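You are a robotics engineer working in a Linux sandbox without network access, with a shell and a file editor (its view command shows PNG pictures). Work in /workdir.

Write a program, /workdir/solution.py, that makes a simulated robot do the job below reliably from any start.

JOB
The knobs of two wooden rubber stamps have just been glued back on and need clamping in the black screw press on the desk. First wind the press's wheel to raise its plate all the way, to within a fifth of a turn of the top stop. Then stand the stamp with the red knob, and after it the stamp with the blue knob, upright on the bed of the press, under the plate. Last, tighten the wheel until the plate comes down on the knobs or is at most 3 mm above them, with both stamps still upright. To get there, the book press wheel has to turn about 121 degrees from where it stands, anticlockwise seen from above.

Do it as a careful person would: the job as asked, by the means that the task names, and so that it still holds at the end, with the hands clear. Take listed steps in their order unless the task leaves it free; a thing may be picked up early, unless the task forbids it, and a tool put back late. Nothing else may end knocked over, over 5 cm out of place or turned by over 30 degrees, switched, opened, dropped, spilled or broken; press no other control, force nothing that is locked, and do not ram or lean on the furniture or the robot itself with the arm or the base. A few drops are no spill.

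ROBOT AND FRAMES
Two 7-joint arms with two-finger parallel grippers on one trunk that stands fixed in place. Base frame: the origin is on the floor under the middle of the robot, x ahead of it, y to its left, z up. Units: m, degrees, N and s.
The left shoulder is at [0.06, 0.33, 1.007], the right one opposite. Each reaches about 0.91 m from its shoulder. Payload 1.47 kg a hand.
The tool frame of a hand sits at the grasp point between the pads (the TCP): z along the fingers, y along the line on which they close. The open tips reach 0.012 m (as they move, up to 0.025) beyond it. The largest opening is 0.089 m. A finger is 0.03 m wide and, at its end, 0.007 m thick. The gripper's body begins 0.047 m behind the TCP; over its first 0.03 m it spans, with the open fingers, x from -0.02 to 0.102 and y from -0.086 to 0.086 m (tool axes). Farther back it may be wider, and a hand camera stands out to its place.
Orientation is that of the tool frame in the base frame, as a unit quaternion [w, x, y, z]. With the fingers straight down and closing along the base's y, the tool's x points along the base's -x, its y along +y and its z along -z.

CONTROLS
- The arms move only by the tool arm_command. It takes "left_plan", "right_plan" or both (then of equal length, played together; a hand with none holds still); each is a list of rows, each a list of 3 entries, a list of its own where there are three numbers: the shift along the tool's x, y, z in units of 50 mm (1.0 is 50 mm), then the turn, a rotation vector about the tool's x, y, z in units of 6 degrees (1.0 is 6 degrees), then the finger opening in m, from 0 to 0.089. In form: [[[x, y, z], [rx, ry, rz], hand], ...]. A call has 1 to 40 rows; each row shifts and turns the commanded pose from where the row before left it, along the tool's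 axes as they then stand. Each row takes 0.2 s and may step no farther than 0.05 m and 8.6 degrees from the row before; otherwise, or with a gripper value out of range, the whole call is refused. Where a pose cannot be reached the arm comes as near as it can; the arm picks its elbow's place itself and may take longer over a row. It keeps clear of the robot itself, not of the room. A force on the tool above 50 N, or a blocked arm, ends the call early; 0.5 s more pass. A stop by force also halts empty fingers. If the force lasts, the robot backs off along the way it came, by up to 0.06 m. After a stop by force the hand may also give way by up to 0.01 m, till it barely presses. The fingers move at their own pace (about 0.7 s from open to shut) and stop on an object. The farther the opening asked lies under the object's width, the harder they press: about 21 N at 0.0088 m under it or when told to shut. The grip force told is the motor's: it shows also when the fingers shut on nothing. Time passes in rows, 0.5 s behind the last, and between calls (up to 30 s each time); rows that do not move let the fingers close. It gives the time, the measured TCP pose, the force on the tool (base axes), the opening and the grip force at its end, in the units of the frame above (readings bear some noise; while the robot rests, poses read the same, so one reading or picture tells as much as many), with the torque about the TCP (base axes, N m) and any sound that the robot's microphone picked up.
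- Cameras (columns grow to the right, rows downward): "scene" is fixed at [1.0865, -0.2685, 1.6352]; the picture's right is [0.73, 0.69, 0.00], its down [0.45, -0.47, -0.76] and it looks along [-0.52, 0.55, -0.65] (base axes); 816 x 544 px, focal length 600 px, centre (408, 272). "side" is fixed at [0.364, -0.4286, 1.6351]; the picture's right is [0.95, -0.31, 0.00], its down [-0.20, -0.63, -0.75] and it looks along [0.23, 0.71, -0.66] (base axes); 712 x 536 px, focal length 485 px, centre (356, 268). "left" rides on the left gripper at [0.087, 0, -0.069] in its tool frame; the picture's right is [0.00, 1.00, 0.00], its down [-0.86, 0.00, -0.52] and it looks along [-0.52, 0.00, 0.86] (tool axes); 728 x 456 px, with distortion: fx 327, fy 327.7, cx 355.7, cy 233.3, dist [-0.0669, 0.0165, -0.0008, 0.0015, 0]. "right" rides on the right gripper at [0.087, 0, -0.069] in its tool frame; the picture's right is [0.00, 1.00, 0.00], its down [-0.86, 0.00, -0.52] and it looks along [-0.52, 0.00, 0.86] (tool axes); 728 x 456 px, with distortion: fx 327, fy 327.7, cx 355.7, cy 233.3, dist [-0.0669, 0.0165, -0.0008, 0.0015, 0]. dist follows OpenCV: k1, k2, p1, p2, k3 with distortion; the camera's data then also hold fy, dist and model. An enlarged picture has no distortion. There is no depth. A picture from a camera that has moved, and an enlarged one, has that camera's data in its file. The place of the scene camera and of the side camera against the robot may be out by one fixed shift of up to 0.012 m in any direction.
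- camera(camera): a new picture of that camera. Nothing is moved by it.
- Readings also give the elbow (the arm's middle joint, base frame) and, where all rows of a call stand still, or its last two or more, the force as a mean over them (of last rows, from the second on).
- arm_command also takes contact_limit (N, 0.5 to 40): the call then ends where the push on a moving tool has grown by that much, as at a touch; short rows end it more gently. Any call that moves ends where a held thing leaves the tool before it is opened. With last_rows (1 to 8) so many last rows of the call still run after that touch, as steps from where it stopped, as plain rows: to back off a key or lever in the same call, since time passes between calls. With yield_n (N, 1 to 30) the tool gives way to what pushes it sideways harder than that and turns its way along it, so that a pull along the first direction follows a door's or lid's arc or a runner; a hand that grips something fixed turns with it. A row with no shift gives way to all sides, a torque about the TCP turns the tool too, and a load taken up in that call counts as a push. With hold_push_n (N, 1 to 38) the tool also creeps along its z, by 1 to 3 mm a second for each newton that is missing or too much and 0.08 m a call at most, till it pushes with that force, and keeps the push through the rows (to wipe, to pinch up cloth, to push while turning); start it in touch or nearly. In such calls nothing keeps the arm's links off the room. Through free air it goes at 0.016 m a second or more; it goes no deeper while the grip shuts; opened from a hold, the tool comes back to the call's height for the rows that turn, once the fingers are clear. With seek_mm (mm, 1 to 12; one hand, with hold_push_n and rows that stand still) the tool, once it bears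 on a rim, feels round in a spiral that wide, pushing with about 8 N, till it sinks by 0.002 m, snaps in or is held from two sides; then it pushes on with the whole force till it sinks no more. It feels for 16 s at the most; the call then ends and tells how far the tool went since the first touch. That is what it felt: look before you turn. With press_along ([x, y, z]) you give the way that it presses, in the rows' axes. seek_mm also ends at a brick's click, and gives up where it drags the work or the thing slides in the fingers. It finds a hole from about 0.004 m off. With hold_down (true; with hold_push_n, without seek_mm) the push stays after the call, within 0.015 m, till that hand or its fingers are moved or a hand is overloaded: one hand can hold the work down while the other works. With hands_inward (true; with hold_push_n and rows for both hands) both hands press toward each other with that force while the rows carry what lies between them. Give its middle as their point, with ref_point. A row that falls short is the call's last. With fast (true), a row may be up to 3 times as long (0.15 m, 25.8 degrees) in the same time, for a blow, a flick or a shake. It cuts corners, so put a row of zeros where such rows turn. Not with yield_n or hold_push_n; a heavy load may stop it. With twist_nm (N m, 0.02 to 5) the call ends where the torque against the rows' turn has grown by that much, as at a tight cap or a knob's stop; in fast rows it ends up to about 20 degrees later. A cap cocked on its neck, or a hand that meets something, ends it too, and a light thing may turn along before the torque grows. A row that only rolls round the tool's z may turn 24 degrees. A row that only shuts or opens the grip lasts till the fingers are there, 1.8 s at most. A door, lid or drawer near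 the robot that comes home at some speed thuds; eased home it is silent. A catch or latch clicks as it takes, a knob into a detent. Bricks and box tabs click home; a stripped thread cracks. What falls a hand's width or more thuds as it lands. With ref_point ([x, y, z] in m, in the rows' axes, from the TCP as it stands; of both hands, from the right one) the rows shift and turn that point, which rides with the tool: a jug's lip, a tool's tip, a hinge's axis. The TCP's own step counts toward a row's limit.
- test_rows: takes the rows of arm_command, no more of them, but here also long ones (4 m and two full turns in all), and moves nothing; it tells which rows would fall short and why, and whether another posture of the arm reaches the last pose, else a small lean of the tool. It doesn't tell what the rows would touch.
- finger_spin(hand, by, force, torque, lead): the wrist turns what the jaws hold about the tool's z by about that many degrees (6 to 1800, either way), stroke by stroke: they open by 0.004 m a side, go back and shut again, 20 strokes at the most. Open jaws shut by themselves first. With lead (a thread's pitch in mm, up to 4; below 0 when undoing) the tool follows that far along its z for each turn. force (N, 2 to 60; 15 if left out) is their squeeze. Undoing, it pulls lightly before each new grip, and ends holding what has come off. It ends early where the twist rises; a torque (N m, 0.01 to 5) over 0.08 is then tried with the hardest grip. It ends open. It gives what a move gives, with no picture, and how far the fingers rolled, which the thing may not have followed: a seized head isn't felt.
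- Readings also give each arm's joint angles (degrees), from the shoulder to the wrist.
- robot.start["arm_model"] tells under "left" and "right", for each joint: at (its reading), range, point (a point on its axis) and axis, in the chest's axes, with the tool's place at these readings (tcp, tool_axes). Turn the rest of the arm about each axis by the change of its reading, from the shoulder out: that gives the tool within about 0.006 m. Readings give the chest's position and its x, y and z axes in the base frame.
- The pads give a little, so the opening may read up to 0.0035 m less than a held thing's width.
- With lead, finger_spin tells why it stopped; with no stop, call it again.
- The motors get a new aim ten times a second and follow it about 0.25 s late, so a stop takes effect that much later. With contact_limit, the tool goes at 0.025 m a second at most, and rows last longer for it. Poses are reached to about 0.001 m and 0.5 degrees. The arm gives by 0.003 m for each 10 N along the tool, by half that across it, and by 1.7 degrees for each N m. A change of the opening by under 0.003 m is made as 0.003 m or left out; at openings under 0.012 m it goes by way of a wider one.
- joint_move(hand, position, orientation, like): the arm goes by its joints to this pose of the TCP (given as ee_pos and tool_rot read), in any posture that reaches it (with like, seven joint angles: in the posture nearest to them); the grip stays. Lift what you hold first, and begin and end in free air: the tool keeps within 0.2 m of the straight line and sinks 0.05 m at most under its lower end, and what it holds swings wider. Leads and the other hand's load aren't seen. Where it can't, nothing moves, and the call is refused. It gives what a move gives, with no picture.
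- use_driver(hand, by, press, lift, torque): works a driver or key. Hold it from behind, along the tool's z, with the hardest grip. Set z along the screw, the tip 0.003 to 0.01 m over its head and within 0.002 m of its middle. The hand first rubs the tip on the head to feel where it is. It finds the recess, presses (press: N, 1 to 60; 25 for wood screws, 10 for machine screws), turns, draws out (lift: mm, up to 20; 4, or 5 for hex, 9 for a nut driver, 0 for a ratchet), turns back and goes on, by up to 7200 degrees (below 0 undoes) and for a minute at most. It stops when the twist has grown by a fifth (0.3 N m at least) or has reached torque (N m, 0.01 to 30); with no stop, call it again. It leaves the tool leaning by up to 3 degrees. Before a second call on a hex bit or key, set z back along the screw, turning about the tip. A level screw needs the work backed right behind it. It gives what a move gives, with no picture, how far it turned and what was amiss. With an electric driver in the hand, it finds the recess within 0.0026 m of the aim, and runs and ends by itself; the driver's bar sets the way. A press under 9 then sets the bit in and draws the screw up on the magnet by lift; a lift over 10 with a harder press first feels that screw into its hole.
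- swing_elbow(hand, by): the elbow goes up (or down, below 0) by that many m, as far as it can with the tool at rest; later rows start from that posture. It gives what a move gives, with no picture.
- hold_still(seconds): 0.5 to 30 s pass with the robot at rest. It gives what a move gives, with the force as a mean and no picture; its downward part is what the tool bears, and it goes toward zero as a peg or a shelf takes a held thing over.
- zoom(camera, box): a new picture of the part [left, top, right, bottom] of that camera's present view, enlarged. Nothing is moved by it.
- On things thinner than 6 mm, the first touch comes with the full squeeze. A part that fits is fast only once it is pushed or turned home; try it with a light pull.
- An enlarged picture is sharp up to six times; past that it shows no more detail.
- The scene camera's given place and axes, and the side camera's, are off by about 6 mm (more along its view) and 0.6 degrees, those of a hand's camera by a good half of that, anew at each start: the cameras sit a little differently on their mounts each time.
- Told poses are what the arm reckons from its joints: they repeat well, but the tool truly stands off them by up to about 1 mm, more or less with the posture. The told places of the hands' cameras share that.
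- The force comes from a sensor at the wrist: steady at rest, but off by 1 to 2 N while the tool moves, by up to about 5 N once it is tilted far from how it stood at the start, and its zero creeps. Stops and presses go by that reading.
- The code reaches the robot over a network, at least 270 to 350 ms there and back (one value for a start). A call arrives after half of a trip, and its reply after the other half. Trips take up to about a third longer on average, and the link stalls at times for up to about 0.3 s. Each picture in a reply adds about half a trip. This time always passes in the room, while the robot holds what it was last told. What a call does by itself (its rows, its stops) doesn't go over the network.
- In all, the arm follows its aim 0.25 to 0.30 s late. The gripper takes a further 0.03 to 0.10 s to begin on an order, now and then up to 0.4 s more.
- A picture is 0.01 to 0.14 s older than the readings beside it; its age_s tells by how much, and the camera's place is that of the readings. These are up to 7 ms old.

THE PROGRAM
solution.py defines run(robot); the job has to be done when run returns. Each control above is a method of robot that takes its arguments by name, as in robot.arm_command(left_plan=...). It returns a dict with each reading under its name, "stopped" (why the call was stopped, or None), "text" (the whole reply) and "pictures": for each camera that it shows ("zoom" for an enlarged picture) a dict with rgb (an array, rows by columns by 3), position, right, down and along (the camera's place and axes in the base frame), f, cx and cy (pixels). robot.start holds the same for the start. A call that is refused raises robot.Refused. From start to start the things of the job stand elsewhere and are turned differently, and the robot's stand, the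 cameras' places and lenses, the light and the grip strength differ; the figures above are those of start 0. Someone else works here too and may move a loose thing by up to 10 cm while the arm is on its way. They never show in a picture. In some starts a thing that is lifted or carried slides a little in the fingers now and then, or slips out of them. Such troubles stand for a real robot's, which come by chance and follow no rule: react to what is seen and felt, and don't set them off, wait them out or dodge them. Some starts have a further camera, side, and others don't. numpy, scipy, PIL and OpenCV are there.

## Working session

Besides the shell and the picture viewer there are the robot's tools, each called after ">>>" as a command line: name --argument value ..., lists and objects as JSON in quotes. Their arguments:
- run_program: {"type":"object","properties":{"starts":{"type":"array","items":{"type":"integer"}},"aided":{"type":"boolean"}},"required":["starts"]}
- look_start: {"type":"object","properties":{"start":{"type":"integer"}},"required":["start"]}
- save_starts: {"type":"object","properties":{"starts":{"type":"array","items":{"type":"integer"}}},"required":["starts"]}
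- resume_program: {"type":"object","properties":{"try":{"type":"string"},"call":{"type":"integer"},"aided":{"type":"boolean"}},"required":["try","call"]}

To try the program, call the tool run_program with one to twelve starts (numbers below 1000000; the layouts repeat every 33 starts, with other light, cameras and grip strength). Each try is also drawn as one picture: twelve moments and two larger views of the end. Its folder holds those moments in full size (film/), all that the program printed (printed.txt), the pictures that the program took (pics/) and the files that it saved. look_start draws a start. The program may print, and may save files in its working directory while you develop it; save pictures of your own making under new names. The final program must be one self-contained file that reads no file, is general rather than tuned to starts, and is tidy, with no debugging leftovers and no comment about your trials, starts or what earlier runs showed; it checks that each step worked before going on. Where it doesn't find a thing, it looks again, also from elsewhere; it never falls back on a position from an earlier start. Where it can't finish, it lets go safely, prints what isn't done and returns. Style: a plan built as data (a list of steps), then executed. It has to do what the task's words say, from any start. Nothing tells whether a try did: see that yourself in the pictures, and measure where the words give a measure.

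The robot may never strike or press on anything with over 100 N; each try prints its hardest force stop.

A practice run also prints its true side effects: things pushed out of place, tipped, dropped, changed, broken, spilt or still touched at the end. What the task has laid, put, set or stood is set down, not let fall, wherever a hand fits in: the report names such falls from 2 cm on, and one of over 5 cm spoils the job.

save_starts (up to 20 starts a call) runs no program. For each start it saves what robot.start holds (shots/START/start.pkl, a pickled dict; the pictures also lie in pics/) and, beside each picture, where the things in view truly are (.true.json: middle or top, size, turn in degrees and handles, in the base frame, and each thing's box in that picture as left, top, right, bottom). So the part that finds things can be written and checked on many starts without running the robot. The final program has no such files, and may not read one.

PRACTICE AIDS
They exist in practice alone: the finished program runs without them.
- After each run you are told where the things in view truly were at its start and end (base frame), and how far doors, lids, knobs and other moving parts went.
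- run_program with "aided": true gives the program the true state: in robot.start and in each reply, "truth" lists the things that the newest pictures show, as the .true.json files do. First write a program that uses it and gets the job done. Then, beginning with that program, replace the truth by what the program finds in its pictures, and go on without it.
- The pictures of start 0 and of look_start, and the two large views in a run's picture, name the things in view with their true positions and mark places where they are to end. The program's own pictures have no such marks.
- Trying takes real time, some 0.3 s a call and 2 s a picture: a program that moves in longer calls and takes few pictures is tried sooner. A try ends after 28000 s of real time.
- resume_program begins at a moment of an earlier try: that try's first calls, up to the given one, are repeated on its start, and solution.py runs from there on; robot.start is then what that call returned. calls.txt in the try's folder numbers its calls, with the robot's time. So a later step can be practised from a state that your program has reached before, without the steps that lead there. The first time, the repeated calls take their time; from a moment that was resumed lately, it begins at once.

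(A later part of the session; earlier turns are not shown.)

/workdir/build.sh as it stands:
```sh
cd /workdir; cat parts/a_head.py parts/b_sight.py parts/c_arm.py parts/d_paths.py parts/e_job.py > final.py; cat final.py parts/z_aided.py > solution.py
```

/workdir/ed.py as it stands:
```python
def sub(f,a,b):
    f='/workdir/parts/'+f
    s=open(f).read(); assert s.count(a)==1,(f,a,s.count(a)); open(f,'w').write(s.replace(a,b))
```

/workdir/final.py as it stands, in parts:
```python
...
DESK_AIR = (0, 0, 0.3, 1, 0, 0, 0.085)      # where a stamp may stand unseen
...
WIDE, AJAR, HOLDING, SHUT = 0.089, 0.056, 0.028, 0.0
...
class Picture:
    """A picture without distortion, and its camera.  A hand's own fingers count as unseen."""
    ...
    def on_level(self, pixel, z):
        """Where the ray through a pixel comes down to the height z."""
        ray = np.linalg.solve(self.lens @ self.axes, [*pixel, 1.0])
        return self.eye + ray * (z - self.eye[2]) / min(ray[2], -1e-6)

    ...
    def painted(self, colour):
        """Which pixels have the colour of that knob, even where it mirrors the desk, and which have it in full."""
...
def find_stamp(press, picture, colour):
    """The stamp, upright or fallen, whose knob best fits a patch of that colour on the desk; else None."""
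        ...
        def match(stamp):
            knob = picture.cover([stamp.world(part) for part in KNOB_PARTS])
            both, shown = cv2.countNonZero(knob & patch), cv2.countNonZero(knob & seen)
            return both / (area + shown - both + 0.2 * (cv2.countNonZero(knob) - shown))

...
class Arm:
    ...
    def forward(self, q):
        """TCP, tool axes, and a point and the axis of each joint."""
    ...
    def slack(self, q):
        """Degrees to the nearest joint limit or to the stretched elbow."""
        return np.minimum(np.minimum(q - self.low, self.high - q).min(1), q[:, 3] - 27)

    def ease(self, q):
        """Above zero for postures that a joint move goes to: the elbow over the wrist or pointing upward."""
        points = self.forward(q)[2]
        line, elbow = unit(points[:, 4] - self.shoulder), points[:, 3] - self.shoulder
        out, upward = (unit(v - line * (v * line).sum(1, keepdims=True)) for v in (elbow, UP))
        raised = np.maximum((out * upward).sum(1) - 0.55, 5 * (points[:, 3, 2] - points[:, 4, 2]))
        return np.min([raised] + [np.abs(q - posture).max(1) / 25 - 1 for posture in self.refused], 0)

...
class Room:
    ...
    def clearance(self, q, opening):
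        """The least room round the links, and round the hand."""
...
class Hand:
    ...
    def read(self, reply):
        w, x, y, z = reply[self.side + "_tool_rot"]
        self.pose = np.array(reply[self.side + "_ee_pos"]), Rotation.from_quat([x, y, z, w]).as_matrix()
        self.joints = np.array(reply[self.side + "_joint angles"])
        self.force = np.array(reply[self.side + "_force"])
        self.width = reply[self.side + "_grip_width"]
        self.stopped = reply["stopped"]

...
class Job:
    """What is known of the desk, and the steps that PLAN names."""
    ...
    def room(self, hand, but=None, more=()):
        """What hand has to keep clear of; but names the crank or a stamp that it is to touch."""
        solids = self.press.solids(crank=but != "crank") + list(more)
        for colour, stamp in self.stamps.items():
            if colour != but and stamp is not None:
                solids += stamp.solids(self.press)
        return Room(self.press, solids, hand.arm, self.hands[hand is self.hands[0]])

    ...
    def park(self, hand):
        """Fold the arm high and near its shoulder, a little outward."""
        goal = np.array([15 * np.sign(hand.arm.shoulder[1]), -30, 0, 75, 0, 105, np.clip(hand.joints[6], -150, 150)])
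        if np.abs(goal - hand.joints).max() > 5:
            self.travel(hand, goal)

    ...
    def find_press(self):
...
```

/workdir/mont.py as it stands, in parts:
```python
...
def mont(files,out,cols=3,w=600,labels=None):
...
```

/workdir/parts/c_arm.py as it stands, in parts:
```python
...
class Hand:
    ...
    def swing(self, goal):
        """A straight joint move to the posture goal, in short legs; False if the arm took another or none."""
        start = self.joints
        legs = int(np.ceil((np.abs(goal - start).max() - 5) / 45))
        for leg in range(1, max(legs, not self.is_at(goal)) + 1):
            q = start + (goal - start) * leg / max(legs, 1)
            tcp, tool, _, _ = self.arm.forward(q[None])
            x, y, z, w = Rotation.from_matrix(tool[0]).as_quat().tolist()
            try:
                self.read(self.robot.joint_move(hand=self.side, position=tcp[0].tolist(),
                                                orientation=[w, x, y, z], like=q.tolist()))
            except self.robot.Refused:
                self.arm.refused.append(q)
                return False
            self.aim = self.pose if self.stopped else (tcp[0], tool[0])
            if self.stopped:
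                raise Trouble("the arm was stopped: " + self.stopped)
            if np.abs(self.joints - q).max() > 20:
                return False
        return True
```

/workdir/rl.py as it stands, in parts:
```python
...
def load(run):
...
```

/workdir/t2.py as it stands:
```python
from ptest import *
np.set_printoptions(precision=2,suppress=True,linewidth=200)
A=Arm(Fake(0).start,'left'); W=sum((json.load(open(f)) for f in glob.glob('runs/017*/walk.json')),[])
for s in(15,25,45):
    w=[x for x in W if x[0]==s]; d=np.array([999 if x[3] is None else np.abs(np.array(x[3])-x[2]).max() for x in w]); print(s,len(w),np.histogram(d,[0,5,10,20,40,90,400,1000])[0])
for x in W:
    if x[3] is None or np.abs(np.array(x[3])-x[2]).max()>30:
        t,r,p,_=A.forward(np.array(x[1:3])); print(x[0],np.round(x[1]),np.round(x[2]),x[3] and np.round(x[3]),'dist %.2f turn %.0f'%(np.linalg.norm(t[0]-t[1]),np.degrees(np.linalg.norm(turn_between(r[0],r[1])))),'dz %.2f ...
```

>>> run_program --starts '[11]' --aided true

```text
start 11: the program ran to its end; ended at 1802 s after 1233 calls; force stops 0; side effects: none; picture: runs/018_start11/film.png
truly, at the start (base frame, m): book press wheel middle [0.786, 0.365, 1.046], turned to 140.5 degrees (shut 0.0, open 1425.0); sold stamp middle [0.59, -0.04, 0.8], turned -81.0 degrees; paid stamp middle [0.638, 0.034, 0.8], turned -152.0 degrees
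truly, at the end (base frame, m): book press wheel middle [0.786, 0.365, 1.046], turned to 140.5 degrees (shut 0.0, open 1425.0); sold stamp middle [0.59, -0.04, 0.8], turned -81.0 degrees; paid stamp middle [0.638, 0.034, 0.8], turned -152.0 degrees
truly, parts that move: book press wheel turns from 0 (shut) to 1425 (open) degrees: 140.5 at the start, 140.5 to 140.5 on the way, 140.5 at the end; book press platen slides from 0 (shut) to 99 (open) mm: 9.8 at the start, 9.8 to 9.8 on the way, 9.8 at the end
22.   1.  95. -21.  81. 100.] [-94. -25.   1. 109. -43.  43.  92.]
   at 0 legs 1 [48]
   at 0 legs 1 [49]
   at 0 legs 2 [3, 1]
   at 0 legs 4 [2, 1, 1, 3]
[-45. -30. -29. 107. -68.  60. 104.] [-70. -31. -20. 121. -81.  17.  92.]
   at 0 legs 1 [85]
   at 0 legs 1 [85]
   at 0 legs 2 [0, 0]
   at 0 legs 4 [0, 0, 0, 0]
[-25.5  14.4   9.5  48.1  94.4 144.6 -25.3] [-37.   22.7  17.4  49.3 109.4 146.3 -36.1]
   at 0 legs 1 [-1]
   at 1 legs 1 [-1]
   at 0 legs 2 [3, 5]
   at 1 legs 4 [2, 4, 5, 0]
[-40.3  18.3 -23.7  42.5  71.5 124.   -0.6] [-49.6  31.4   7.4  40.3 109.3 116.1  44.4]
   at 1 legs 1 [-1]
   at 0 legs 1 [-1]
   at 1 legs 2 [7, 0]
   at 0 legs 4 [2, 4, 6, 1]
[  77.5   -6.6  -22.2   48.8  -21.3  127.1 -115.4] [ 47.   17.9 -22.5  59.8 -66.3 133.2 -87. ]
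   at 1 legs 1 [-1]
   at 0 legs 1 [-1]
   at 1 legs 2 [4, -1]
   at 9 legs 4 [5, 2, 1, 0]
[  4.1 -40.5  25.1 129.5  44.9  50.9 108.1] [-12.7 -61.9   0.1 130.9  34.6  56.2 127.6]
   at 0 legs 1 [122]
   at 0 legs 1 [122]
   at 0 legs 2 [1, 1]
   at 1 legs 4 [0, 1, 0, 1]
[  92.4    5.   -86.   101.2   88.6   83.  -118.3] [  86.5   14.8 -118.6  118.6  133.6   87.1 -129.7]
   at 5 legs 1 [48]
   at 6 legs 1 [48]
   at 5 legs 2 [1, 3]
   at 6 legs 4 [1, 1, 1, 1]
[ 17.6   0.5   4.7  85.3  89.3 -23.5 -42.8] [ 46.1  12.5 -19.5  83.5  44.3 -41.1 -18.1]
   at 5 legs 1 [68]
   at 7 legs 1 [68]
   at 6 legs 2 [6, 3]
   at 8 legs 4 [1, 5, 0, 1]
[-21.8  -0.5 -25.7  51.8 -27.7  89.   89.9] [ -3.5  17.4 -53.8  51.9 -29.   57.4  44.9]
   at 2 legs 1 [-1]
   at 2 legs 1 [-1]
   at 2 legs 2 [2, 0]
   at 2 legs 4 [9, 0, 0, 1]
[-40.7 -11.6  20.1 138.4 100.3  98.  119.3] [-37.3  -1.6  51.6 151.8 134.7 104.5  74.3]
   at 2 legs 1 [-1]
   at 2 legs 1 [-1]
   at 2 legs 2 [4, 12]
   at 2 legs 4 [7, 2, 7, 10]
[ 18.5  14.  -11.   44.1 -72.7 150.3 118.8] [ 39.6  33.1 -18.5  55.2 -68.6 155.   73.8]
   at 0 legs 1 [-1]
   at 0 legs 1 [-1]
   at 0 legs 2 [1, 0]
   at 1 legs 4 [5, 1, 5, 0]
[ 16.1   6.5 -14.3  50.6 -79.3 142.1 133.9] [  14.6   19.7   -1.    50.3 -104.3  125.2  137.9]
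   at 13 legs 1 [-1]
   at 7 legs 1 [-1]
   at 13 legs 2 [0, 0]
   at 13 legs 4 [1, 4, 7, 0]
[ 25.5  18.1 -60.   53.4  34.6  85.2 -26.9] [ 32.4  30.7 -42.4  44.1  59.6  61.7 -13.4]
   at 0 legs 1 [-1]
   at 0 legs 1 [-1]
   at 0 legs 2 [2, 4]
   at 0 legs 4 [1, 2, 3, 4]
[  19.6  -12.2  -24.4  104.8  -13.2   32.4 -124.8] [ -4.1 -14.1   3.5 121.2  -6.6 -12.6 -88.3]
   at 1 legs 1 [86]
   at 0 legs 1 [86]
   at 0 legs 2 [0, 2]
   at 0 legs 4 [0, 0, 3, 3]
```

```bash
cd /workdir && cat runs/018_start11/printed.txt | tr -s ' ' | paste - - - - - | cut -c1-250
```

```text
[ 47. -29. -16. 98. 27. 98. -144.] [ 27. -29. -8. 114. 68. 72. -146.]	 at 0 legs 1 [179]	 at 1 legs 1 [179]	 at 0 legs 2 [0, 0]	 at 0 legs 4 [0, 0, 0, 0]
[-83. -22. 1. 95. -21. 81. 100.] [-94. -25. 1. 109. -43. 43. 92.]	 at 0 legs 1 [48]	 at 0 legs 1 [49]	 at 0 legs 2 [3, 1]	 at 0 legs 4 [2, 1, 1, 3]
[-45. -30. -29. 107. -68. 60. 104.] [-70. -31. -20. 121. -81. 17. 92.]	 at 0 legs 1 [85]	 at 0 legs 1 [85]	 at 0 legs 2 [0, 0]	 at 0 legs 4 [0, 0, 0, 0]
[-25.5 14.4 9.5 48.1 94.4 144.6 -25.3] [-37. 22.7 17.4 49.3 109.4 146.3 -36.1]	 at 0 legs 1 [-1]	 at 1 legs 1 [-1]	 at 0 legs 2 [3, 5]	 at 1 legs 4 [2, 4, 5, 0]
[-40.3 18.3 -23.7 42.5 71.5 124. -0.6] [-49.6 31.4 7.4 40.3 109.3 116.1 44.4]	 at 1 legs 1 [-1]	 at 0 legs 1 [-1]	 at 1 legs 2 [7, 0]	 at 0 legs 4 [2, 4, 6, 1]
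[ 77.5 -6.6 -22.2 48.8 -21.3 127.1 -115.4] [ 47. 17.9 -22.5 59.8 -66.3 133.2 -87. ]	 at 1 legs 1 [-1]	 at 0 legs 1 [-1]	 at 1 legs 2 [4, -1]	 at 9 legs 4 [5, 2, 1, 0]
[ 4.1 -40.5 25.1 129.5 44.9 50.9 108.1] [-12.7 -61.9 0.1 130.9 34.6 56.2 127.6]	 at 0 legs 1 [122]	 at 0 legs 1 [122]	 at 0 legs 2 [1, 1]	 at 1 legs 4 [0, 1, 0, 1]
[ 92.4 5. -86. 101.2 88.6 83. -118.3] [ 86.5 14.8 -118.6 118.6 133.6 87.1 -129.7]	 at 5 legs 1 [48]	 at 6 legs 1 [48]	 at 5 legs 2 [1, 3]	 at 6 legs 4 [1, 1, 1, 1]
[ 17.6 0.5 4.7 85.3 89.3 -23.5 -42.8] [ 46.1 12.5 -19.5 83.5 44.3 -41.1 -18.1]	 at 5 legs 1 [68]	 at 7 legs 1 [68]	 at 6 legs 2 [6, 3]	 at 8 legs 4 [1, 5, 0, 1]
[-21.8 -0.5 -25.7 51.8 -27.7 89. 89.9] [ -3.5 17.4 -53.8 51.9 -29. 57.4 44.9]	 at 2 legs 1 [-1]	 at 2 legs 1 [-1]	 at 2 legs 2 [2, 0]	 at 2 legs 4 [9, 0, 0, 1]
[-40.7 -11.6 20.1 138.4 100.3 98. 119.3] [-37.3 -1.6 51.6 151.8 134.7 104.5 74.3]	 at 2 legs 1 [-1]	 at 2 legs 1 [-1]	 at 2 legs 2 [4, 12]	 at 2 legs 4 [7, 2, 7, 10]
[ 18.5 14. -11. 44.1 -72.7 150.3 118.8] [ 39.6 33.1 -18.5 55.2 -68.6 155. 73.8]	 at 0 legs 1 [-1]	 at 0 legs 1 [-1]	 at 0 legs 2 [1, 0]	 at 1 legs 4 [5, 1, 5, 0]
[ 16.1 6.5 -14.3 50.6 -79.3 142.1 133.9] [ 14.6 19.7 -1. 50.3 -104.3 125.2 137.9]	 at 13 legs 1 [-1]	 at 7 legs 1 [-1]	 at 13 legs 2 [0, 0]	 at 13 legs 4 [1, 4, 7, 0]
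[ 25.5 18.1 -60. 53.4 34.6 85.2 -26.9] [ 32.4 30.7 -42.4 44.1 59.6 61.7 -13.4]	 at 0 legs 1 [-1]	 at 0 legs 1 [-1]	 at 0 legs 2 [2, 4]	 at 0 legs 4 [1, 2, 3, 4]
[ 19.6 -12.2 -24.4 104.8 -13.2 32.4 -124.8] [ -4.1 -14.1 3.5 121.2 -6.6 -12.6 -88.3]	 at 1 legs 1 [86]	 at 0 legs 1 [86]	 at 0 legs 2 [0, 2]	 at 0 legs 4 [0, 0, 3, 3]
```

```bash
cd /workdir && cat > parts/x_probe.py <<'E'

def run(robot):
    import json
    job=Job(robot); job.find_press(); job.park(job.hands[1]); h=job.hands[0]; room=job.room(h,more=[DESK_AIR]); rng=np.random.default_rng(int(abs(h.joints[0])*100)); out=[]
    for i in range(1600):
        size=[10,15,22,45][i%4]
        q=h.joints+rng.uniform(-1,1,(600,7))*[1,.7,1,.6,1.5,1.2,1.5]
        q=h.joints+(q-h.joints)*size/np.abs(q-h.joints).max(1,keepdims=True)
        tcp,tool,_,_=h.arm.forward(q)
        ok=(h.arm.slack(q)>10)&(q[:,3]>70)&(h.arm.ease(q)>0.1)&(np.minimum(*room.clearance(q,WIDE))>0.1)&(tcp[:,2]>1.0)&(tcp[:,0]>0.25)&(np.abs(q[:,0])<100)&(tool[:,2,2]<.6)
        if not ok.any():
            g=np.array([15,-30,0,75,0,105,0.]); q=h.joints+(g-h.joints)*min(1,size/np.abs(g-h.joints).max())
        else: q=q[ok][0]
        tcp,tool,_,_=h.arm.forward(q[None]); x,y,z,w=Rotation.from_matrix(tool[0]).as_quat().tolist(); q0=h.joints
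        try:
            h.read(robot.joint_move(hand=h.side,position=tcp[0].tolist(),orientation=[w,x,y,z],like=q.tolist())); got=h.joints.tolist()
        except robot.Refused as e: got=None
        out.append((size,q0.tolist(),q.tolist(),got))
    json.dump(out,open('walk.json','w'))
E
cat final.py parts/x_probe.py > solution.py; sed -i 's/runs\/017/runs\/019/; s/(15,25,45)/(10,15,22,45)/' t2.py
```

```text
(no output)
```

>>> run_program --starts '[11,9]' --aided true

```text
start 11: the program ran to its end; ended at 2943 s after 1602 calls; force stops 0; side effects: none; picture: runs/019_start11/film.png
truly, at the start (base frame, m): book press wheel middle [0.786, 0.365, 1.046], turned to 140.5 degrees (shut 0.0, open 1425.0); sold stamp middle [0.59, -0.04, 0.8], turned -81.0 degrees; paid stamp middle [0.638, 0.034, 0.8], turned -152.0 degrees
truly, at the end (base frame, m): book press wheel middle [0.786, 0.365, 1.046], turned to 140.5 degrees (shut 0.0, open 1425.0); sold stamp middle [0.59, -0.04, 0.8], turned -81.0 degrees; paid stamp middle [0.638, 0.034, 0.8], turned -152.0 degrees
truly, parts that move: book press wheel turns from 0 (shut) to 1425 (open) degrees: 140.5 at the start, 140.5 to 140.5 on the way, 140.5 at the end; book press platen slides from 0 (shut) to 99 (open) mm: 9.8 at the start, 9.8 to 9.8 on the way, 9.8 at the end; typewriter z key slides from 0 (shut) to 5 (open) mm: -0 at the start, -0 to -0 on the way, -0 at the end; typewriter x key slides from 0 (shut) to 5 (open) mm: -0 at the start, -0 to -0 on the way, -0 at the end; typewriter space bar slides from 0 (shut) to 5 (open) mm: -0 at the start, -0 to -0 on the way, -0 at the end; typewriter c key slides from 0 (shut) to 5 (open) mm: -0 at the start, -0 to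 -0 on the way, -0 at the end; typewriter a key slides from 0 (shut) to 5 (open) mm: -0 at the start, -0 to -0 on the way, -0 at the end; typewriter s key slides from 0 (shut) to 5 (open) mm: -0 at the start, -0 to -0 on the way, -0 at the end

start 9: the program ran to its end; ended at 3017 s after 1602 calls; force stops 0; side effects: none; picture: runs/019_start9/film.png
truly, at the start (base frame, m): book press wheel middle [0.786, 0.365, 1.046], turned to 140.5 degrees (shut 0.0, open 1425.0); sold stamp middle [0.64, 0.009, 0.8], turned -99.0 degrees; paid stamp middle [0.555, 0.071, 0.8], turned -60.0 degrees
truly, at the end (base frame, m): book press wheel middle [0.786, 0.365, 1.046], turned to 140.5 degrees (shut 0.0, open 1425.0); sold stamp middle [0.64, 0.009, 0.8], turned -99.0 degrees; paid stamp middle [0.555, 0.071, 0.8], turned -60.0 degrees
truly, parts that move: book press wheel turns from 0 (shut) to 1425 (open) degrees: 140.5 at the start, 140.5 to 140.5 on the way, 140.5 at the end; book press platen slides from 0 (shut) to 99 (open) mm: 9.8 at the start, 9.8 to 9.8 on the way, 9.8 at the end; typewriter q key slides from 0 (shut) to 5 (open) mm: -0 at the start, -0 to -0 on the way, -0 at the end; typewriter a key slides from 0 (shut) to 5 (open) mm: -0 at the start, -0 to -0 on the way, -0 at the end; typewriter z key slides from 0 (shut) to 5 (open) mm: -0 at the start, -0 to -0 on the way, -0 at the end; typewriter w key slides from 0 (shut) to 5 (open) mm: -0 at the start, -0 to -0 on the way, -0 at the end; typewriter s key slides from 0 (shut) to 5 (open) mm: -0 at the start, -0 to -0 on the way, -0 at the end; typewriter x key slides from 0 (shut) to 5 (open) mm: -0 at the start, -0 to -0 on the way, -0 at the end
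```

```bash
cd /workdir && python t2.py | tr -s ' '
```

```text
10 800 [718 78 3 0 0 0 1]
15 800 [701 90 8 0 0 0 1]
22 800 [693 78 25 2 0 0 2]
45 800 [672 80 20 5 2 11 10]
45 [-52. -10. 24. 86. 102. -67. -99.] [ -54. 13. 40. 102. 57. -66. -142.] [ -21. -11. -9. 114. -121. 47. 38.] dist 0.25 turn 88 dz -0.11 ease [0.44 0.44]
45 [ -22. -38. 6. 118. -111. -64. 162.] [-33. -30. -20. 134. -93. -81. 118.] None dist 0.21 turn 26 dz 0.01 ease [0.44 0.42]
45 [ -21. -42. -4. 106. -118. -65. 159.] [-32. -40. -15. 124. -73. -45. 159.] [ 11. -55. -9. 118. 126. -6. -50.] dist 0.24 turn 64 dz 0.08 ease [0.43 0.39]
45 [ 59. -8. 0. 89. 137. -62. -79.] [ 42. 4. -24. 89. 99. -75. -34.] None dist 0.39 turn 77 dz 0.07 ease [0.45 0.45]
45 [ 33. -20. -12. 73. 110. -59. -80.] [ 11. -4. 15. 92. 65. -70. -56.] None dist 0.15 turn 39 dz -0.02 ease [0.42 0.45]
10 [ 41. 34. -25. 88. 86. 148. 40.] [ 34. 39. -19. 92. 92. 153. 30.] None dist 0.04 turn 19 dz -0.02 ease [0.48 0.79]
45 [ 47. -3. -32. 86. -16. 40. -38.] [ 51. 18. -29. 79. -46. -1. 7.] None dist 0.25 turn 33 dz -0.00 ease [0.45 0.43]
45 [ 20. -21. 6. 95. 77. -82. -74.] [ 37. -1. 21. 107. 48. -46. -119.] [ 157. -19. -82. 103. 46. -59. -141.] dist 0.55 turn 106 dz -0.12 ease [0.45 0.45]
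45 [ 74. -7. -47. 73. 31. 101. -67.] [ 90. -25. -76. 106. 76. 121. -102.] None dist 0.13 turn 77 dz 0.03 ease [0.44 0.31]
45 [ 70. -26. -63. 75. 54. 109. -74.] [ 86. -23. -89. 106. 99. 90. -115.] None dist 0.20 turn 52 dz -0.07 ease [0.17 0.34]
45 [ 21. -3. -24. 110. -83. -58. -82.] [ 2. 6. -42. 117. -39. -58. -127.] [ -8. -13. -17. 116. 141. 33. 50.] dist 0.44 turn 63 dz 0.01 ease [0.45 0.57]
45 [-31. 16. 56. 76. 108. -57. 20.] [-25. 25. 14. 77. 64. -28. -17.] [ 8. 32. -47. 58. 169. -10. -96.] dist 0.28 turn 83 dz 0.02 ease [0.41 0.44]
45 [ 11. -36. -26. 137. 102. -7. -112.] [-11. -61. -5. 134. 84. 38. -82.] [-16. -37. -22. 119. -93. -58. 86.] dist 0.35 turn 47 dz 0.26 ease [0.37 0.39]
45 [ 10. -34. 0. 133. 77. 64. -106.] [-30. -29. 23. 143. 122. 95. -79.] None dist 0.07 turn 61 dz 0.03 ease [0.45 0.42]
45 [ 66. -3. -98. 93. -61. -22. -39.] [ 90. -23. -124. 115. -16. -60. -54.] [ 30. -13. -67. 114. 163. 42. 137.] dist 0.24 turn 52 dz -0.15 ease [0.45 0.73]
45 [ 52. -34. -23. 126. -21. 3. 83.] [ 81. -53. -26. 156. -2. -42. 98.] [ 29. -58. 7. 144. 140. 30. -9.] dist 0.19 turn 62 dz -0.01 ease [0.38 0.3 ]
45 [-16. 6. 22. 100. 69. 137. -77.] [-61. 34. 44. 85. 87. 135. -67.] None dist 0.32 turn 45 dz 0.05 ease [0.45 0.36]
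45 [-27. -27. 41. 129. 69. 67. -23.] [-36. -55. -4. 138. 60. 74. -37.] [ -28. -25. -16. 117. -120. -74. 133.] dist 0.37 turn 44 dz 0.16 ease [0.37 0.44]
45 [-14. -23. 6. 129. -92. -26. -3.] [ -4. -40. -39. 145. -68. -40. -17.] [-47. -28. -10. 142. -67. -62. -2.] dist 0.32 turn 47 dz 0.10 ease [0.45 0.31]
15 [ 55. -7. -61. 88. -86. 121. -132.] [ 40. -1. -53. 98. -101. 118. -138.] None dist 0.03 turn 25 dz 0.02 ease [0.44 0.45]
22 [ 91. -26. -30. 73. -138. 133. 93.] [ 89. -8. -47. 89. -143. 124. 115.] None dist 0.21 turn 41 dz 0.00 ease [0.21 0.44]
45 [-40. -12. 39. 94. -70. 115. -94.] [ -26. -0. 60. 101. -114. 91. -118.] None dist 0.38 turn 78 dz 0.04 ease [0.43 0.45]
45 [ -32. -6. 25. 76. -77. 126. -141.] [ -45. -8. 50. 88. -105. 108. -96.] None dist 0.18 turn 64 dz 0.09 ease [0.45 0.44]
45 [ 4. 9. -4. 80. -76. 148. -65.] [ -2. 25. -20. 70. -121. 162. -89.] [ 17. 31. -51. 69. -100. 152. -83.] dist 0.09 turn 48 dz 0.09 ease [0.45 0.44]
45 [ 47. -3. -15. 102. -36. 6. -108.] [ 57. 19. -10. 88. 9. -34. -115.] [ -6. 22. 67. 77. -155. 19. 22.] dist 0.18 turn 49 dz 0.07 ease [0.45 0.45]
45 [ -7. -33. 3. 147. 51. 46. -68.] [-26. -59. 6. 131. 6. 12. -71.] [-88. -47. 6. 102. -98. -61. 56.] dist 0.48 turn 93 dz 0.44 ease [0.45 0.37]
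45 [ -0. -37. -43. 140. -82. -35. 41.] [ -0. -42. -46. 155. -60. -60. 86.] [-58. -25. -2. 150. -56. -86. 107.] dist 0.09 turn 75 dz 0.04 ease [0.3 0.53]
22 [-34. -15. 13. 89. 106. 136. 142.] [-29. -7. 14. 95. 114. 128. 164.] None dist 0.09 turn 33 dz -0.00 ease [0.44 0.45]
```

```bash
cd /workdir && python - <<'E'
from ed import sub
sub('c_arm.py','- 5) / 45))','- 5) / 18))')
E
sh build.sh; grep -n "/ 18" final.py; ls runs/015_start11/pics | tail -20; cat rl.py; cat mont.py
```

```text
674:        legs = int(np.ceil((np.abs(goal - start).max() - 5) / 18))
124_left.json
124_left.png
130_left.json
130_left.png
134_left.json
134_left.png
141_left.json
141_left.png
146_left.json
146_left.png
153_left.json
153_left.png
155_left.json
155_left.png
161_left.json
161_left.png
164_left.json
164_left.png
170_left.json
170_left.png
"""load pictures of a dev run together with their truth"""
import json,glob,os,numpy as np,cv2
from final import *
class H: camera_shift=np.zeros(3)
def load(run):
    ts=sorted(glob.glob(run+'/t[0-9]*.json')); ps=[p for p in sorted(glob.glob(run+'/pics/*.png')) if not os.path.basename(p).startswith('000') and ('left' in p[-10:] or 'right' in p[-10:])]
    out=[]
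    for t,p in zip(ts,ps):
        d=json.load(open(t)); c=json.load(open(p[:-4]+'.json'))
        assert np.allclose(c['position'],d['cam']['position'],atol=2e-4),(t,p)
        h=H(); h.pose=np.array(d['ee']),np.array(d['R']); h.width=d['w']; h.camera_shift=np.array(d.get('shift',[0,0,0.]))
        data=dict(d['cam']); data['rgb']=cv2.imread(p)[...,::-1].copy()
        P=d['press']; press=P and Press(P[:3],P[3],P[4],P[5])
        out.append(dict(n=int(os.path.basename(t)[1:4]),file=p,data=data,hand=h,press=press,truth={x['name']:x for x in d['truth']}))
    return out
import sys,cv2,numpy as np
def mont(files,out,cols=3,w=600,labels=None):
    ims=[]
    for i,f in enumerate(files):
        im=cv2.imread(f) if isinstance(f,str) else f
        h=int(im.shape[0]*w/im.shape[1]); im=cv2.resize(im,(w,h),interpolation=cv2.INTER_AREA if w<im.shape[1] else cv2.INTER_CUBIC)
        cv2.putText(im,labels[i] if labels else (f[-34:] if isinstance(f,str) else str(i)),(5,18),0,0.55,(0,255,255),1)
        ims.append(im)
    H=max(i.shape[0] for i in ims)
    ims=[np.pad(i,((0,H-i.shape[0]),(0,0),(0,0))) for i in ims]
    while len(ims)%cols: ims.append(np.zeros_like(ims[0]))
    cv2.imwrite(out,np.vstack([np.hstack(ims[i:i+cols]) for i in range(0,len(ims),cols)]))
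if __name__=='__main__':
    mont(sys.argv[4:],sys.argv[1],int(sys.argv[2]),int(sys.argv[3]))
```

```bash
cd /workdir && python - <<'E'
from rl import *
from mont import mont
L=load('runs/015_start11')
print([(e['n'],e['file'][-12:]) for e in L])
S=[e for e in L if e['n'] in (61,64,75,84,86)]+[L[-1]]
mont([e['file'] for e in S],'view/a.png',2,728,labels=[str(e['n']) for e in S])
print(S[2]['truth']['sold stamp'])
E
```

```text
[(11, '015_left.png'), (14, '018_left.png'), (17, '022_left.png'), (26, '034_left.png'), (33, '043_left.png'), (38, '050_left.png'), (43, '056_left.png'), (48, '063_left.png'), (53, '069_left.png'), (59, '077_left.png'), (61, '079_left.png'), (64, '083_left.png'), (75, '096_left.png'), (84, '107_left.png'), (86, '109_left.png'), (91, '115_left.png'), (96, '121_left.png'), (98, '124_left.png'), (103, '130_left.png'), (107, '134_left.png'), (113, '141_left.png'), (117, '146_left.png'), (123, '153_left.png'), (125, '155_left.png'), (130, '161_left.png'), (133, '164_left.png'), (138, '170_left.png')]
{'name': 'sold stamp', 'centre': [0.667, -0.041, 0.775], 'size': [0.06, 0.03, 0.08], 'yaw': -92.0, 'tilt': 91, 'foot_top_z': [0.759, 0.791]}
```

View /workdir/view/a.png

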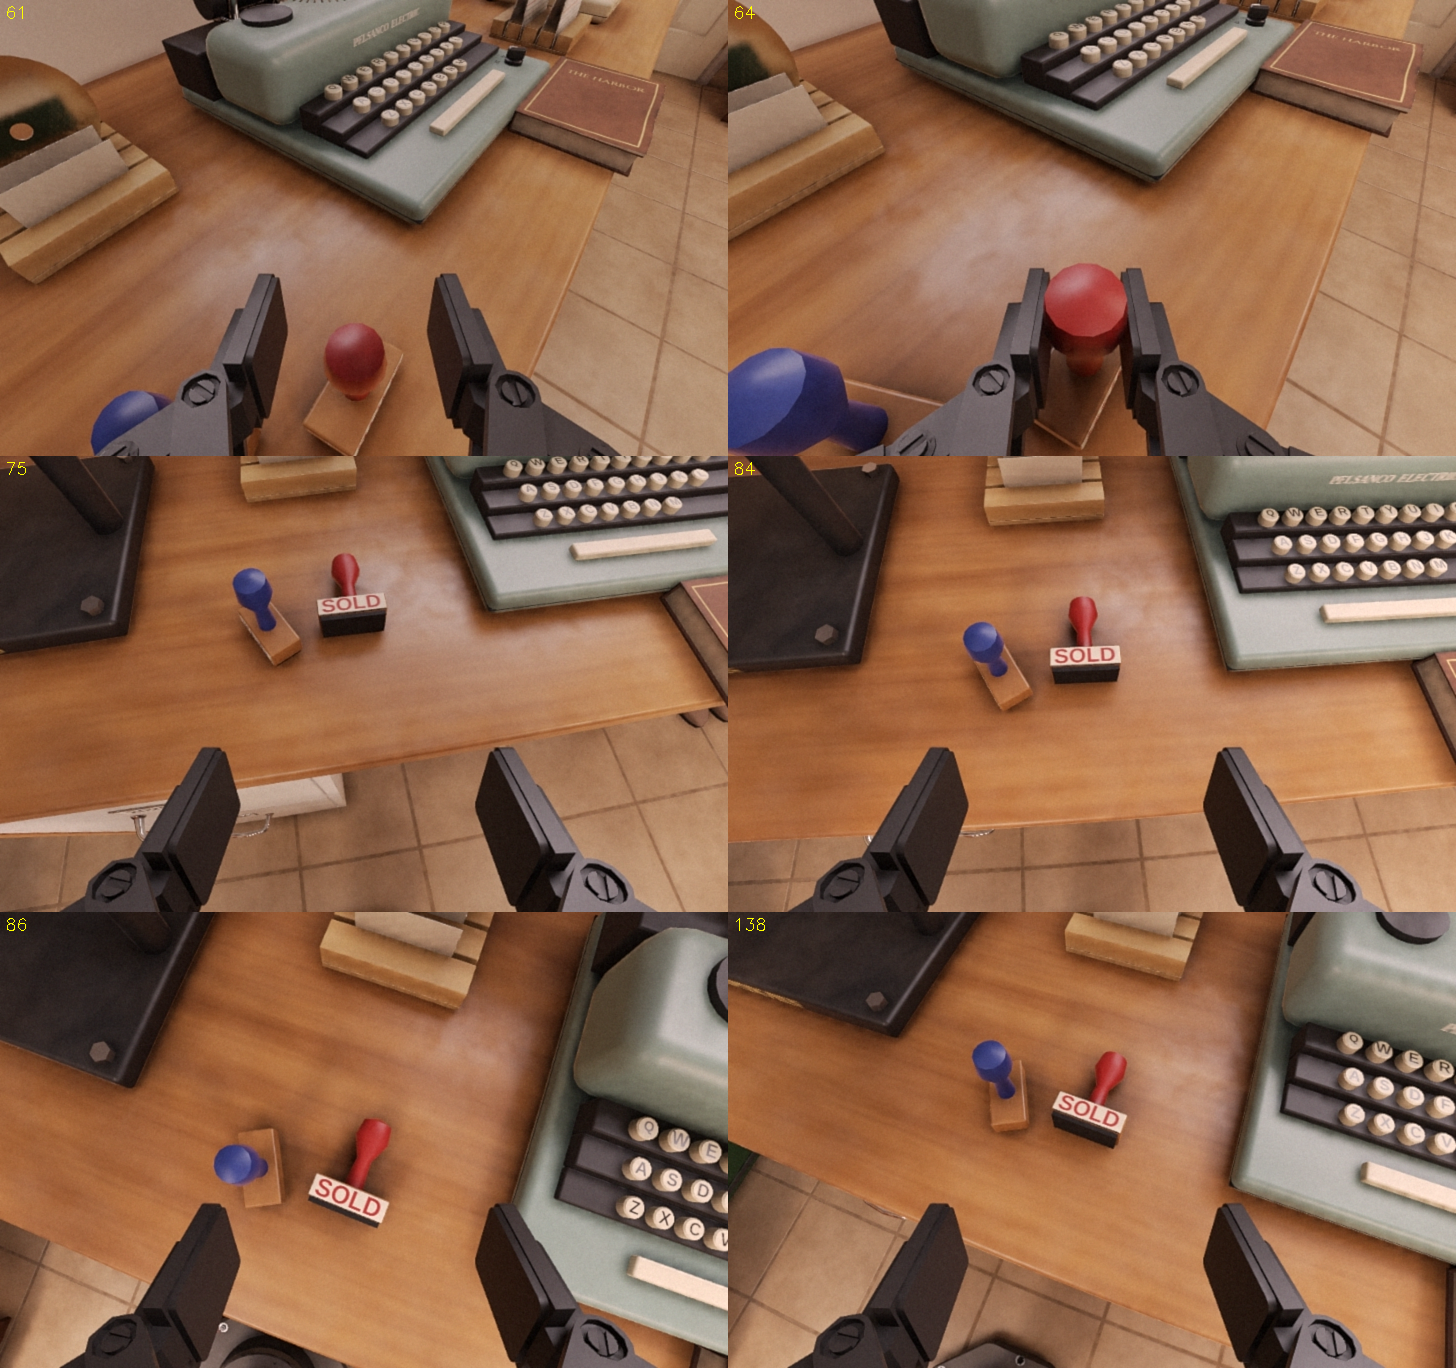

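```bash
cd /workdir && grep -B22 -A8 "Could not" runs/015_start10/log.txt | cut -c1-230 | grep -v "joint"; cat > t3.py <<'E'
import final
from rl import *
np.set_printoptions(precision=2,suppress=True,linewidth=200)
_f=final.stamp_fits
def f(press,pic,pixel,match):
    r=_f(press,pic,pixel,match); print('   ',[(s.axis.round(2).tolist(),round(m,2),round(match(s),2)) for s,m in r],'d %.2f'%np.linalg.norm(pic.on_level(pixel,.76)-pic.eye)); return r
final.stamp_fits=f
for e in load('runs/015_start11')[12:]:
    print(e['n']); s=find_stamp(e['press'],Picture(e['data'],e['hand']),'red')
E
python t3.py; ls *.py
```

```text
#76 151 arm_c l [ 0.6219 -0.0924  0.8158] F [0.8 1.  0.1] w 0.0276 [ 38  80  38  61  52 -75 -56]   
#77 picture left
  HELD 0.0913 (1, array([-12.3,   0.2,  13.4]))
#78 153 arm_c l [ 0.6221 -0.093   0.8518] F [ 0.6  0.5 -0.6] w 0.0276 [ 37  76  39  65  54 -76 -58]   
#79 159 arm_c l [0.5995 0.349  0.8514] F [ 0.8  0.6 -0.7] w 0.0276 [-28  45  30 144   5 -78 -21]   
#80 picture left
  HELD 0.0918 (1, array([-11.8,   0.8,  13.7]))
#81 165 arm_c l [0.6979 0.3567 0.844 ] F [ 0.7  0.1 -0.6] w 0.0276 [-25  51  29 124   6 -64 -24]   
#82 166 arm_c l [0.6983 0.3569 0.8412] F [1.2 0.5 0.3] w 0.0276 [-24  52  28 123   6 -65 -24]  stopped in row 5 (left hand): the force on the tool changed by as much as was asked; the commanded pose now li 
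#83 168 arm_c l [0.6983 0.3569 0.8412] F [0.9 0.5 0.1] w 0.056 [-24  52  28 123   6 -65 -24]   
#84 170 arm_c l [0.5907 0.3481 0.8416] F [0.9 0.4 0.1] w 0.056 [-26  46  28 144   5 -80 -20]   
#85 picture left
  STAMP red (array([-0.083,  0.046,  0.026]), array([0., 0., 1.])) ('true', [0.707, 0.357, 0.826], 0, 'err [-0.7 -0.4  0.1]')
  STAMP blue None ('true', [0.602, 0.03, 0.8], 0, '')
#86 172 arm_c l [0.5621 0.3454 0.9305] F [ 1.1  0.8 -0.2] w 0.056 [-33  23  36 157  10 -70 -15]   
  WAY ways_onto_desk 0.5s None
  ROUTE 0.2s 2
  WAY ways_onto_desk 0.4s None
Could not stand the blue stamp under the plate: the blue stamp is out of reach.
  WAY  0.0s ({'tcp': [0.515, 0.063, 0.935]}, array([  21.,   -2.,   10.,  136., -109.,   20.,  124.]))
  ROUTE 0.0s 1
#94 190 arm_c l [0.5146 0.0632 0.9353] F [ 0.7  0.7 -0.3] w 0.0888 [  20   -2   11  136 -110   20  125]   
#95 picture left
  STAMP red None ('true', [0.707, 0.357, 0.826], 0, '')
75
    [([0.0, 0.0, 1.0], np.float64(0.75), np.float64(0.66)), ([0.93, -0.07, -0.35], np.float64(0.85), np.float64(0.85))] d 0.35
84
    [([0.0, 0.0, 1.0], np.float64(0.85), np.float64(0.77)), ([0.91, -0.09, -0.4], np.float64(0.79), np.float64(0.79))] d 0.33
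86
    [([0.0, 0.0, 1.0], np.float64(0.66), np.float64(0.6)), ([0.99, -0.02, -0.16], np.float64(0.94), np.float64(0.94))] d 0.28
91
    [([0.0, 0.0, 1.0], np.float64(0.87), np.float64(0.79)), ([0.93, -0.0, -0.38], np.float64(0.87), np.float64(0.87))] d 0.31
96
    [([0.0, 0.0, 1.0], np.float64(0.83), np.float64(0.75)), ([0.99, -0.06, -0.16], np.float64(0.7), np.float64(0.7))] d 0.34
98
    [([0.0, 0.0, 1.0], np.float64(0.68), np.float64(0.62)), ([0.98, -0.01, -0.18], np.float64(0.91), np.float64(0.91))] d 0.28
103
    [([0.0, 0.0, 1.0], np.float64(0.8), np.float64(0.72)), ([0.96, -0.03, -0.29], np.float64(0.79), np.float64(0.79))] d 0.31
107
    [([0.0, 0.0, 1.0], np.float64(0.66), np.float64(0.59)), ([0.95, -0.02, -0.31], np.float64(0.93), np.float64(0.93))] d 0.27
113
    [([0.0, 0.0, 1.0], np.float64(0.86), np.float64(0.77)), ([0.96, -0.05, -0.26], np.float64(0.79), np.float64(0.79))] d 0.34
117
    [([0.0, 0.0, 1.0], np.float64(0.66), np.float64(0.59)), ([0.98, -0.02, -0.19], np.float64(0.95), np.float64(0.95))] d 0.27
123
    [([0.0, 0.0, 1.0], np.float64(0.82), np.float64(0.74)), ([0.96, -0.06, -0.29], np.float64(0.72), np.float64(0.72))] d 0.32
125
    [([0.0, 0.0, 1.0], np.float64(0.68), np.float64(0.61)), ([0.99, -0.03, -0.16], np.float64(0.93), np.float64(0.93))] d 0.28
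130
    [([0.0, 0.0, 1.0], np.float64(0.86), np.float64(0.78)), ([0.92, -0.03, -0.38], np.float64(0.85), np.float64(0.85))] d 0.32
133
    [([0.0, 0.0, 1.0], np.float64(0.68), np.float64(0.61)), ([0.99, -0.03, -0.17], np.float64(0.95), np.float64(0.95))] d 0.26
138
    [([0.0, 0.0, 1.0], np.float64(0.82), np.float64(0.74)), ([0.94, 0.01, -0.35], np.float64(0.88), np.float64(0.88))] d 0.32
cam.py
colours.py
diag.py
e1.py
ed.py
final.py
held.py
jm.py
kin.py
lib0.py
mont.py
nulltest.py
ov.py
plantest.py
ptest.py
rep30.py
rl.py
scat.py
solution.py
stest.py
summ.py
t1.py
t2.py
t3.py
```

```bash
cd /workdir && grep -E "picture|STAMP blue" runs/015_start10/log.txt | grep -B1 "STAMP blue (" | cut -c1-200 | grep -v "^--"; cat stest.py; cat plantest.py
```

```text
  STAMP blue (array([-0.184, -0.296,  0.   ]), array([0., 0., 1.])) ('true', [0.602, 0.03, 0.8], 0, 'err [  7.2 -20.3  -4.9]')
  STAMP blue (array([-0.18 , -0.294,  0.   ]), array([0., 0., 1.])) ('true', [0.602, 0.03, 0.8], 0, 'err [ 11.2 -18.8  -4.9]')
  STAMP blue (array([-0.188, -0.283,  0.   ]), array([0., 0., 1.])) ('true', [0.602, 0.03, 0.8], 0, 'err [ 3.5 -7.8 -4.9]')
  STAMP blue (array([-0.19 , -0.277,  0.   ]), array([0., 0., 1.])) ('true', [0.602, 0.03, 0.8], 0, 'err [ 0.6 -1.5 -4.9]')
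#74 picture left
  STAMP blue (array([-0.168, -0.263,  0.04 ]), array([-0.07,  0.9 , -0.42])) ('true', [0.602, 0.03, 0.8], 0, 'err [ 16.7  53.7 -17.3]')
#95 picture left
  STAMP blue (array([-0.187, -0.281,  0.   ]), array([0., 0., 1.])) ('true', [0.602, 0.03, 0.8], 0, 'err [ 0.9 -0.3  0.1]')
#98 picture left
  STAMP blue (array([-0.186, -0.281,  0.   ]), array([0., 0., 1.])) ('true', [0.602, 0.03, 0.8], 0, 'err [1.  0.3 0.1]')
#100 picture left
  STAMP blue (array([-0.187, -0.281,  0.   ]), array([0., 0., 1.])) ('true', [0.602, 0.03, 0.8], 0, 'err [0.8 0.2 0.1]')
#111 picture left
  STAMP blue (array([-0.081, -0.068,  0.026]), array([0., 0., 1.])) ('true', [0.709, 0.244, 0.826], 0, 'err [-0.6 -0.8  0.1]')
#116 picture left
  STAMP blue (array([-0.082, -0.067,  0.026]), array([0., 0., 1.])) ('true', [0.709, 0.244, 0.826], 0, 'err [-0.9 -0.4  0.1]')
#183 picture left
  STAMP blue (array([-0.081, -0.067,  0.026]), array([0., 0., 1.])) ('true', [0.709, 0.244, 0.825], 0, 'err [-0.4 -0.1  1.1]')
import sys
from rl import *
from ptest import Fake,true_press
NM={'red':'sold stamp','blue':'paid stamp'}
def err(st,t):
    if st is None: return '   -  '
    if t is None: return '  ?!  '
    return '%4.1f%s'%(1000*np.linalg.norm((st.at(.04)-t['centre'])[:2]),'  ' if st.upright else 'T ')
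for a in sys.argv[1:]:
    if a.isdigit():
        r=Fake(int(a)); tp=true_press(r.th['book press wheel'])
        ps=[Picture(d,Hand(r,s) if s in('left','right') else None) for s,d in sorted(r.start['pictures'].items())]
        print('%3s'%a,' | '.join(''.join(err(find_stamp(tp,p,c),r.th[NM[c]]) for p in ps) for c in NM),flush=True)
    else:
        print(a)
        for c in NM:
            print(' ',c,''.join('%d:'%e['n']+err(find_stamp(e['press'],Picture(e['data'],e['hand']),c),e['truth'].get(NM[c])).strip()+' ' for e in load(a) if e['press'] and (e['hand'].width>.04) and (e['hand'].pose[0][2]<1.0 or e['n']<12)),flush=True)
import pickle,json,glob,time,sys
from solution import *
import solution
Hand.read=solution._read
class Fake:
    def __init__(s,n):
        s.start=pickle.load(open(f'shots/{n}/start.pkl','rb')); th={}
        for f in glob.glob(f'shots/{n}/pics/*.true.json'):
            for t in json.load(open(f))['things']: th[t['name']]=t
        s.start['truth']=list(th.values())
def swing(self,q): self.joints=q
Hand.swing=swing
for n in map(int,sys.argv[1:]):
    job=Job(Fake(n)); job.find_press(); hand=job.hands[0]; press=job.press; rng=job.rng
    def ways(count):
        way = {"dip": rng.uniform(20, 45, count), "aside": rng.uniform(-15, 15, count)}
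        return way, ((way["dip"] - 28) / 15) ** 2 + (way["aside"] / 15) ** 2
    print('start',n,hand.side,press.origin,press.yaw,[press.local(s.foot).round(3) for s in job.stamps.values()])
    def show(name,f,t,room,pf):
        if f is None: print('   ',name,'NONE'); return
        job.travel(hand,f[1])
        print('   ',name,'%.1fs'%(time.time()-t),'cost %.1f'%room.rate(f[1][None],pf(f[0]))[0],{k:np.round(v[0],3).tolist() for k,v in f[0].items() if k in('dip','aside','azimuth','facing','spot','height')},f[1].round())
    t=time.time(); room=job.room(hand,'crank'); pf=lambda w:winding_path(press,hand.arm.shoulder,156,w); show('raise',job.best_way(hand,room,ways,pf,400),t,room,pf)
    press.crank=270.; press.drop=0; taken=None
    for c,side in(('red',1),('blue',-1)):
        t=time.time(); room=job.room(hand,c); pf=lambda w:carrying_path(press,job.stamps[c],w)
        f=job.best_way(hand,room,lambda k:ways_into_press(press,k,rng,side,taken),pf,1000); show(c,f,t,room,pf)
        spot=f[0]['spot'][0] if f else np.array([-.076,.05*side,.025])
        job.stamps[c]=Stamp(press.world(spot)); taken=spot[1]
    t=time.time(); room=job.room(hand,'crank'); pf=lambda w:winding_path(press,hand.arm.shoulder,-350,w); show('tight',job.best_way(hand,room,ways,pf,400),t,room,pf)
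```

```bash
cd /workdir && python - <<'E'
from rl import *
from mont import mont
e=[e for e in load('runs/015_start10') if e['n']==74][0]
P=Picture(e['data'],e['hand']); a,b=P.painted('blue'); im=np.dstack([a*255,b*255,P.seen*80]).astype(np.uint8)
mont([e['file'],im],'view/a.png',2,728,labels=['74',''])
E
```

```text
(no output)
```

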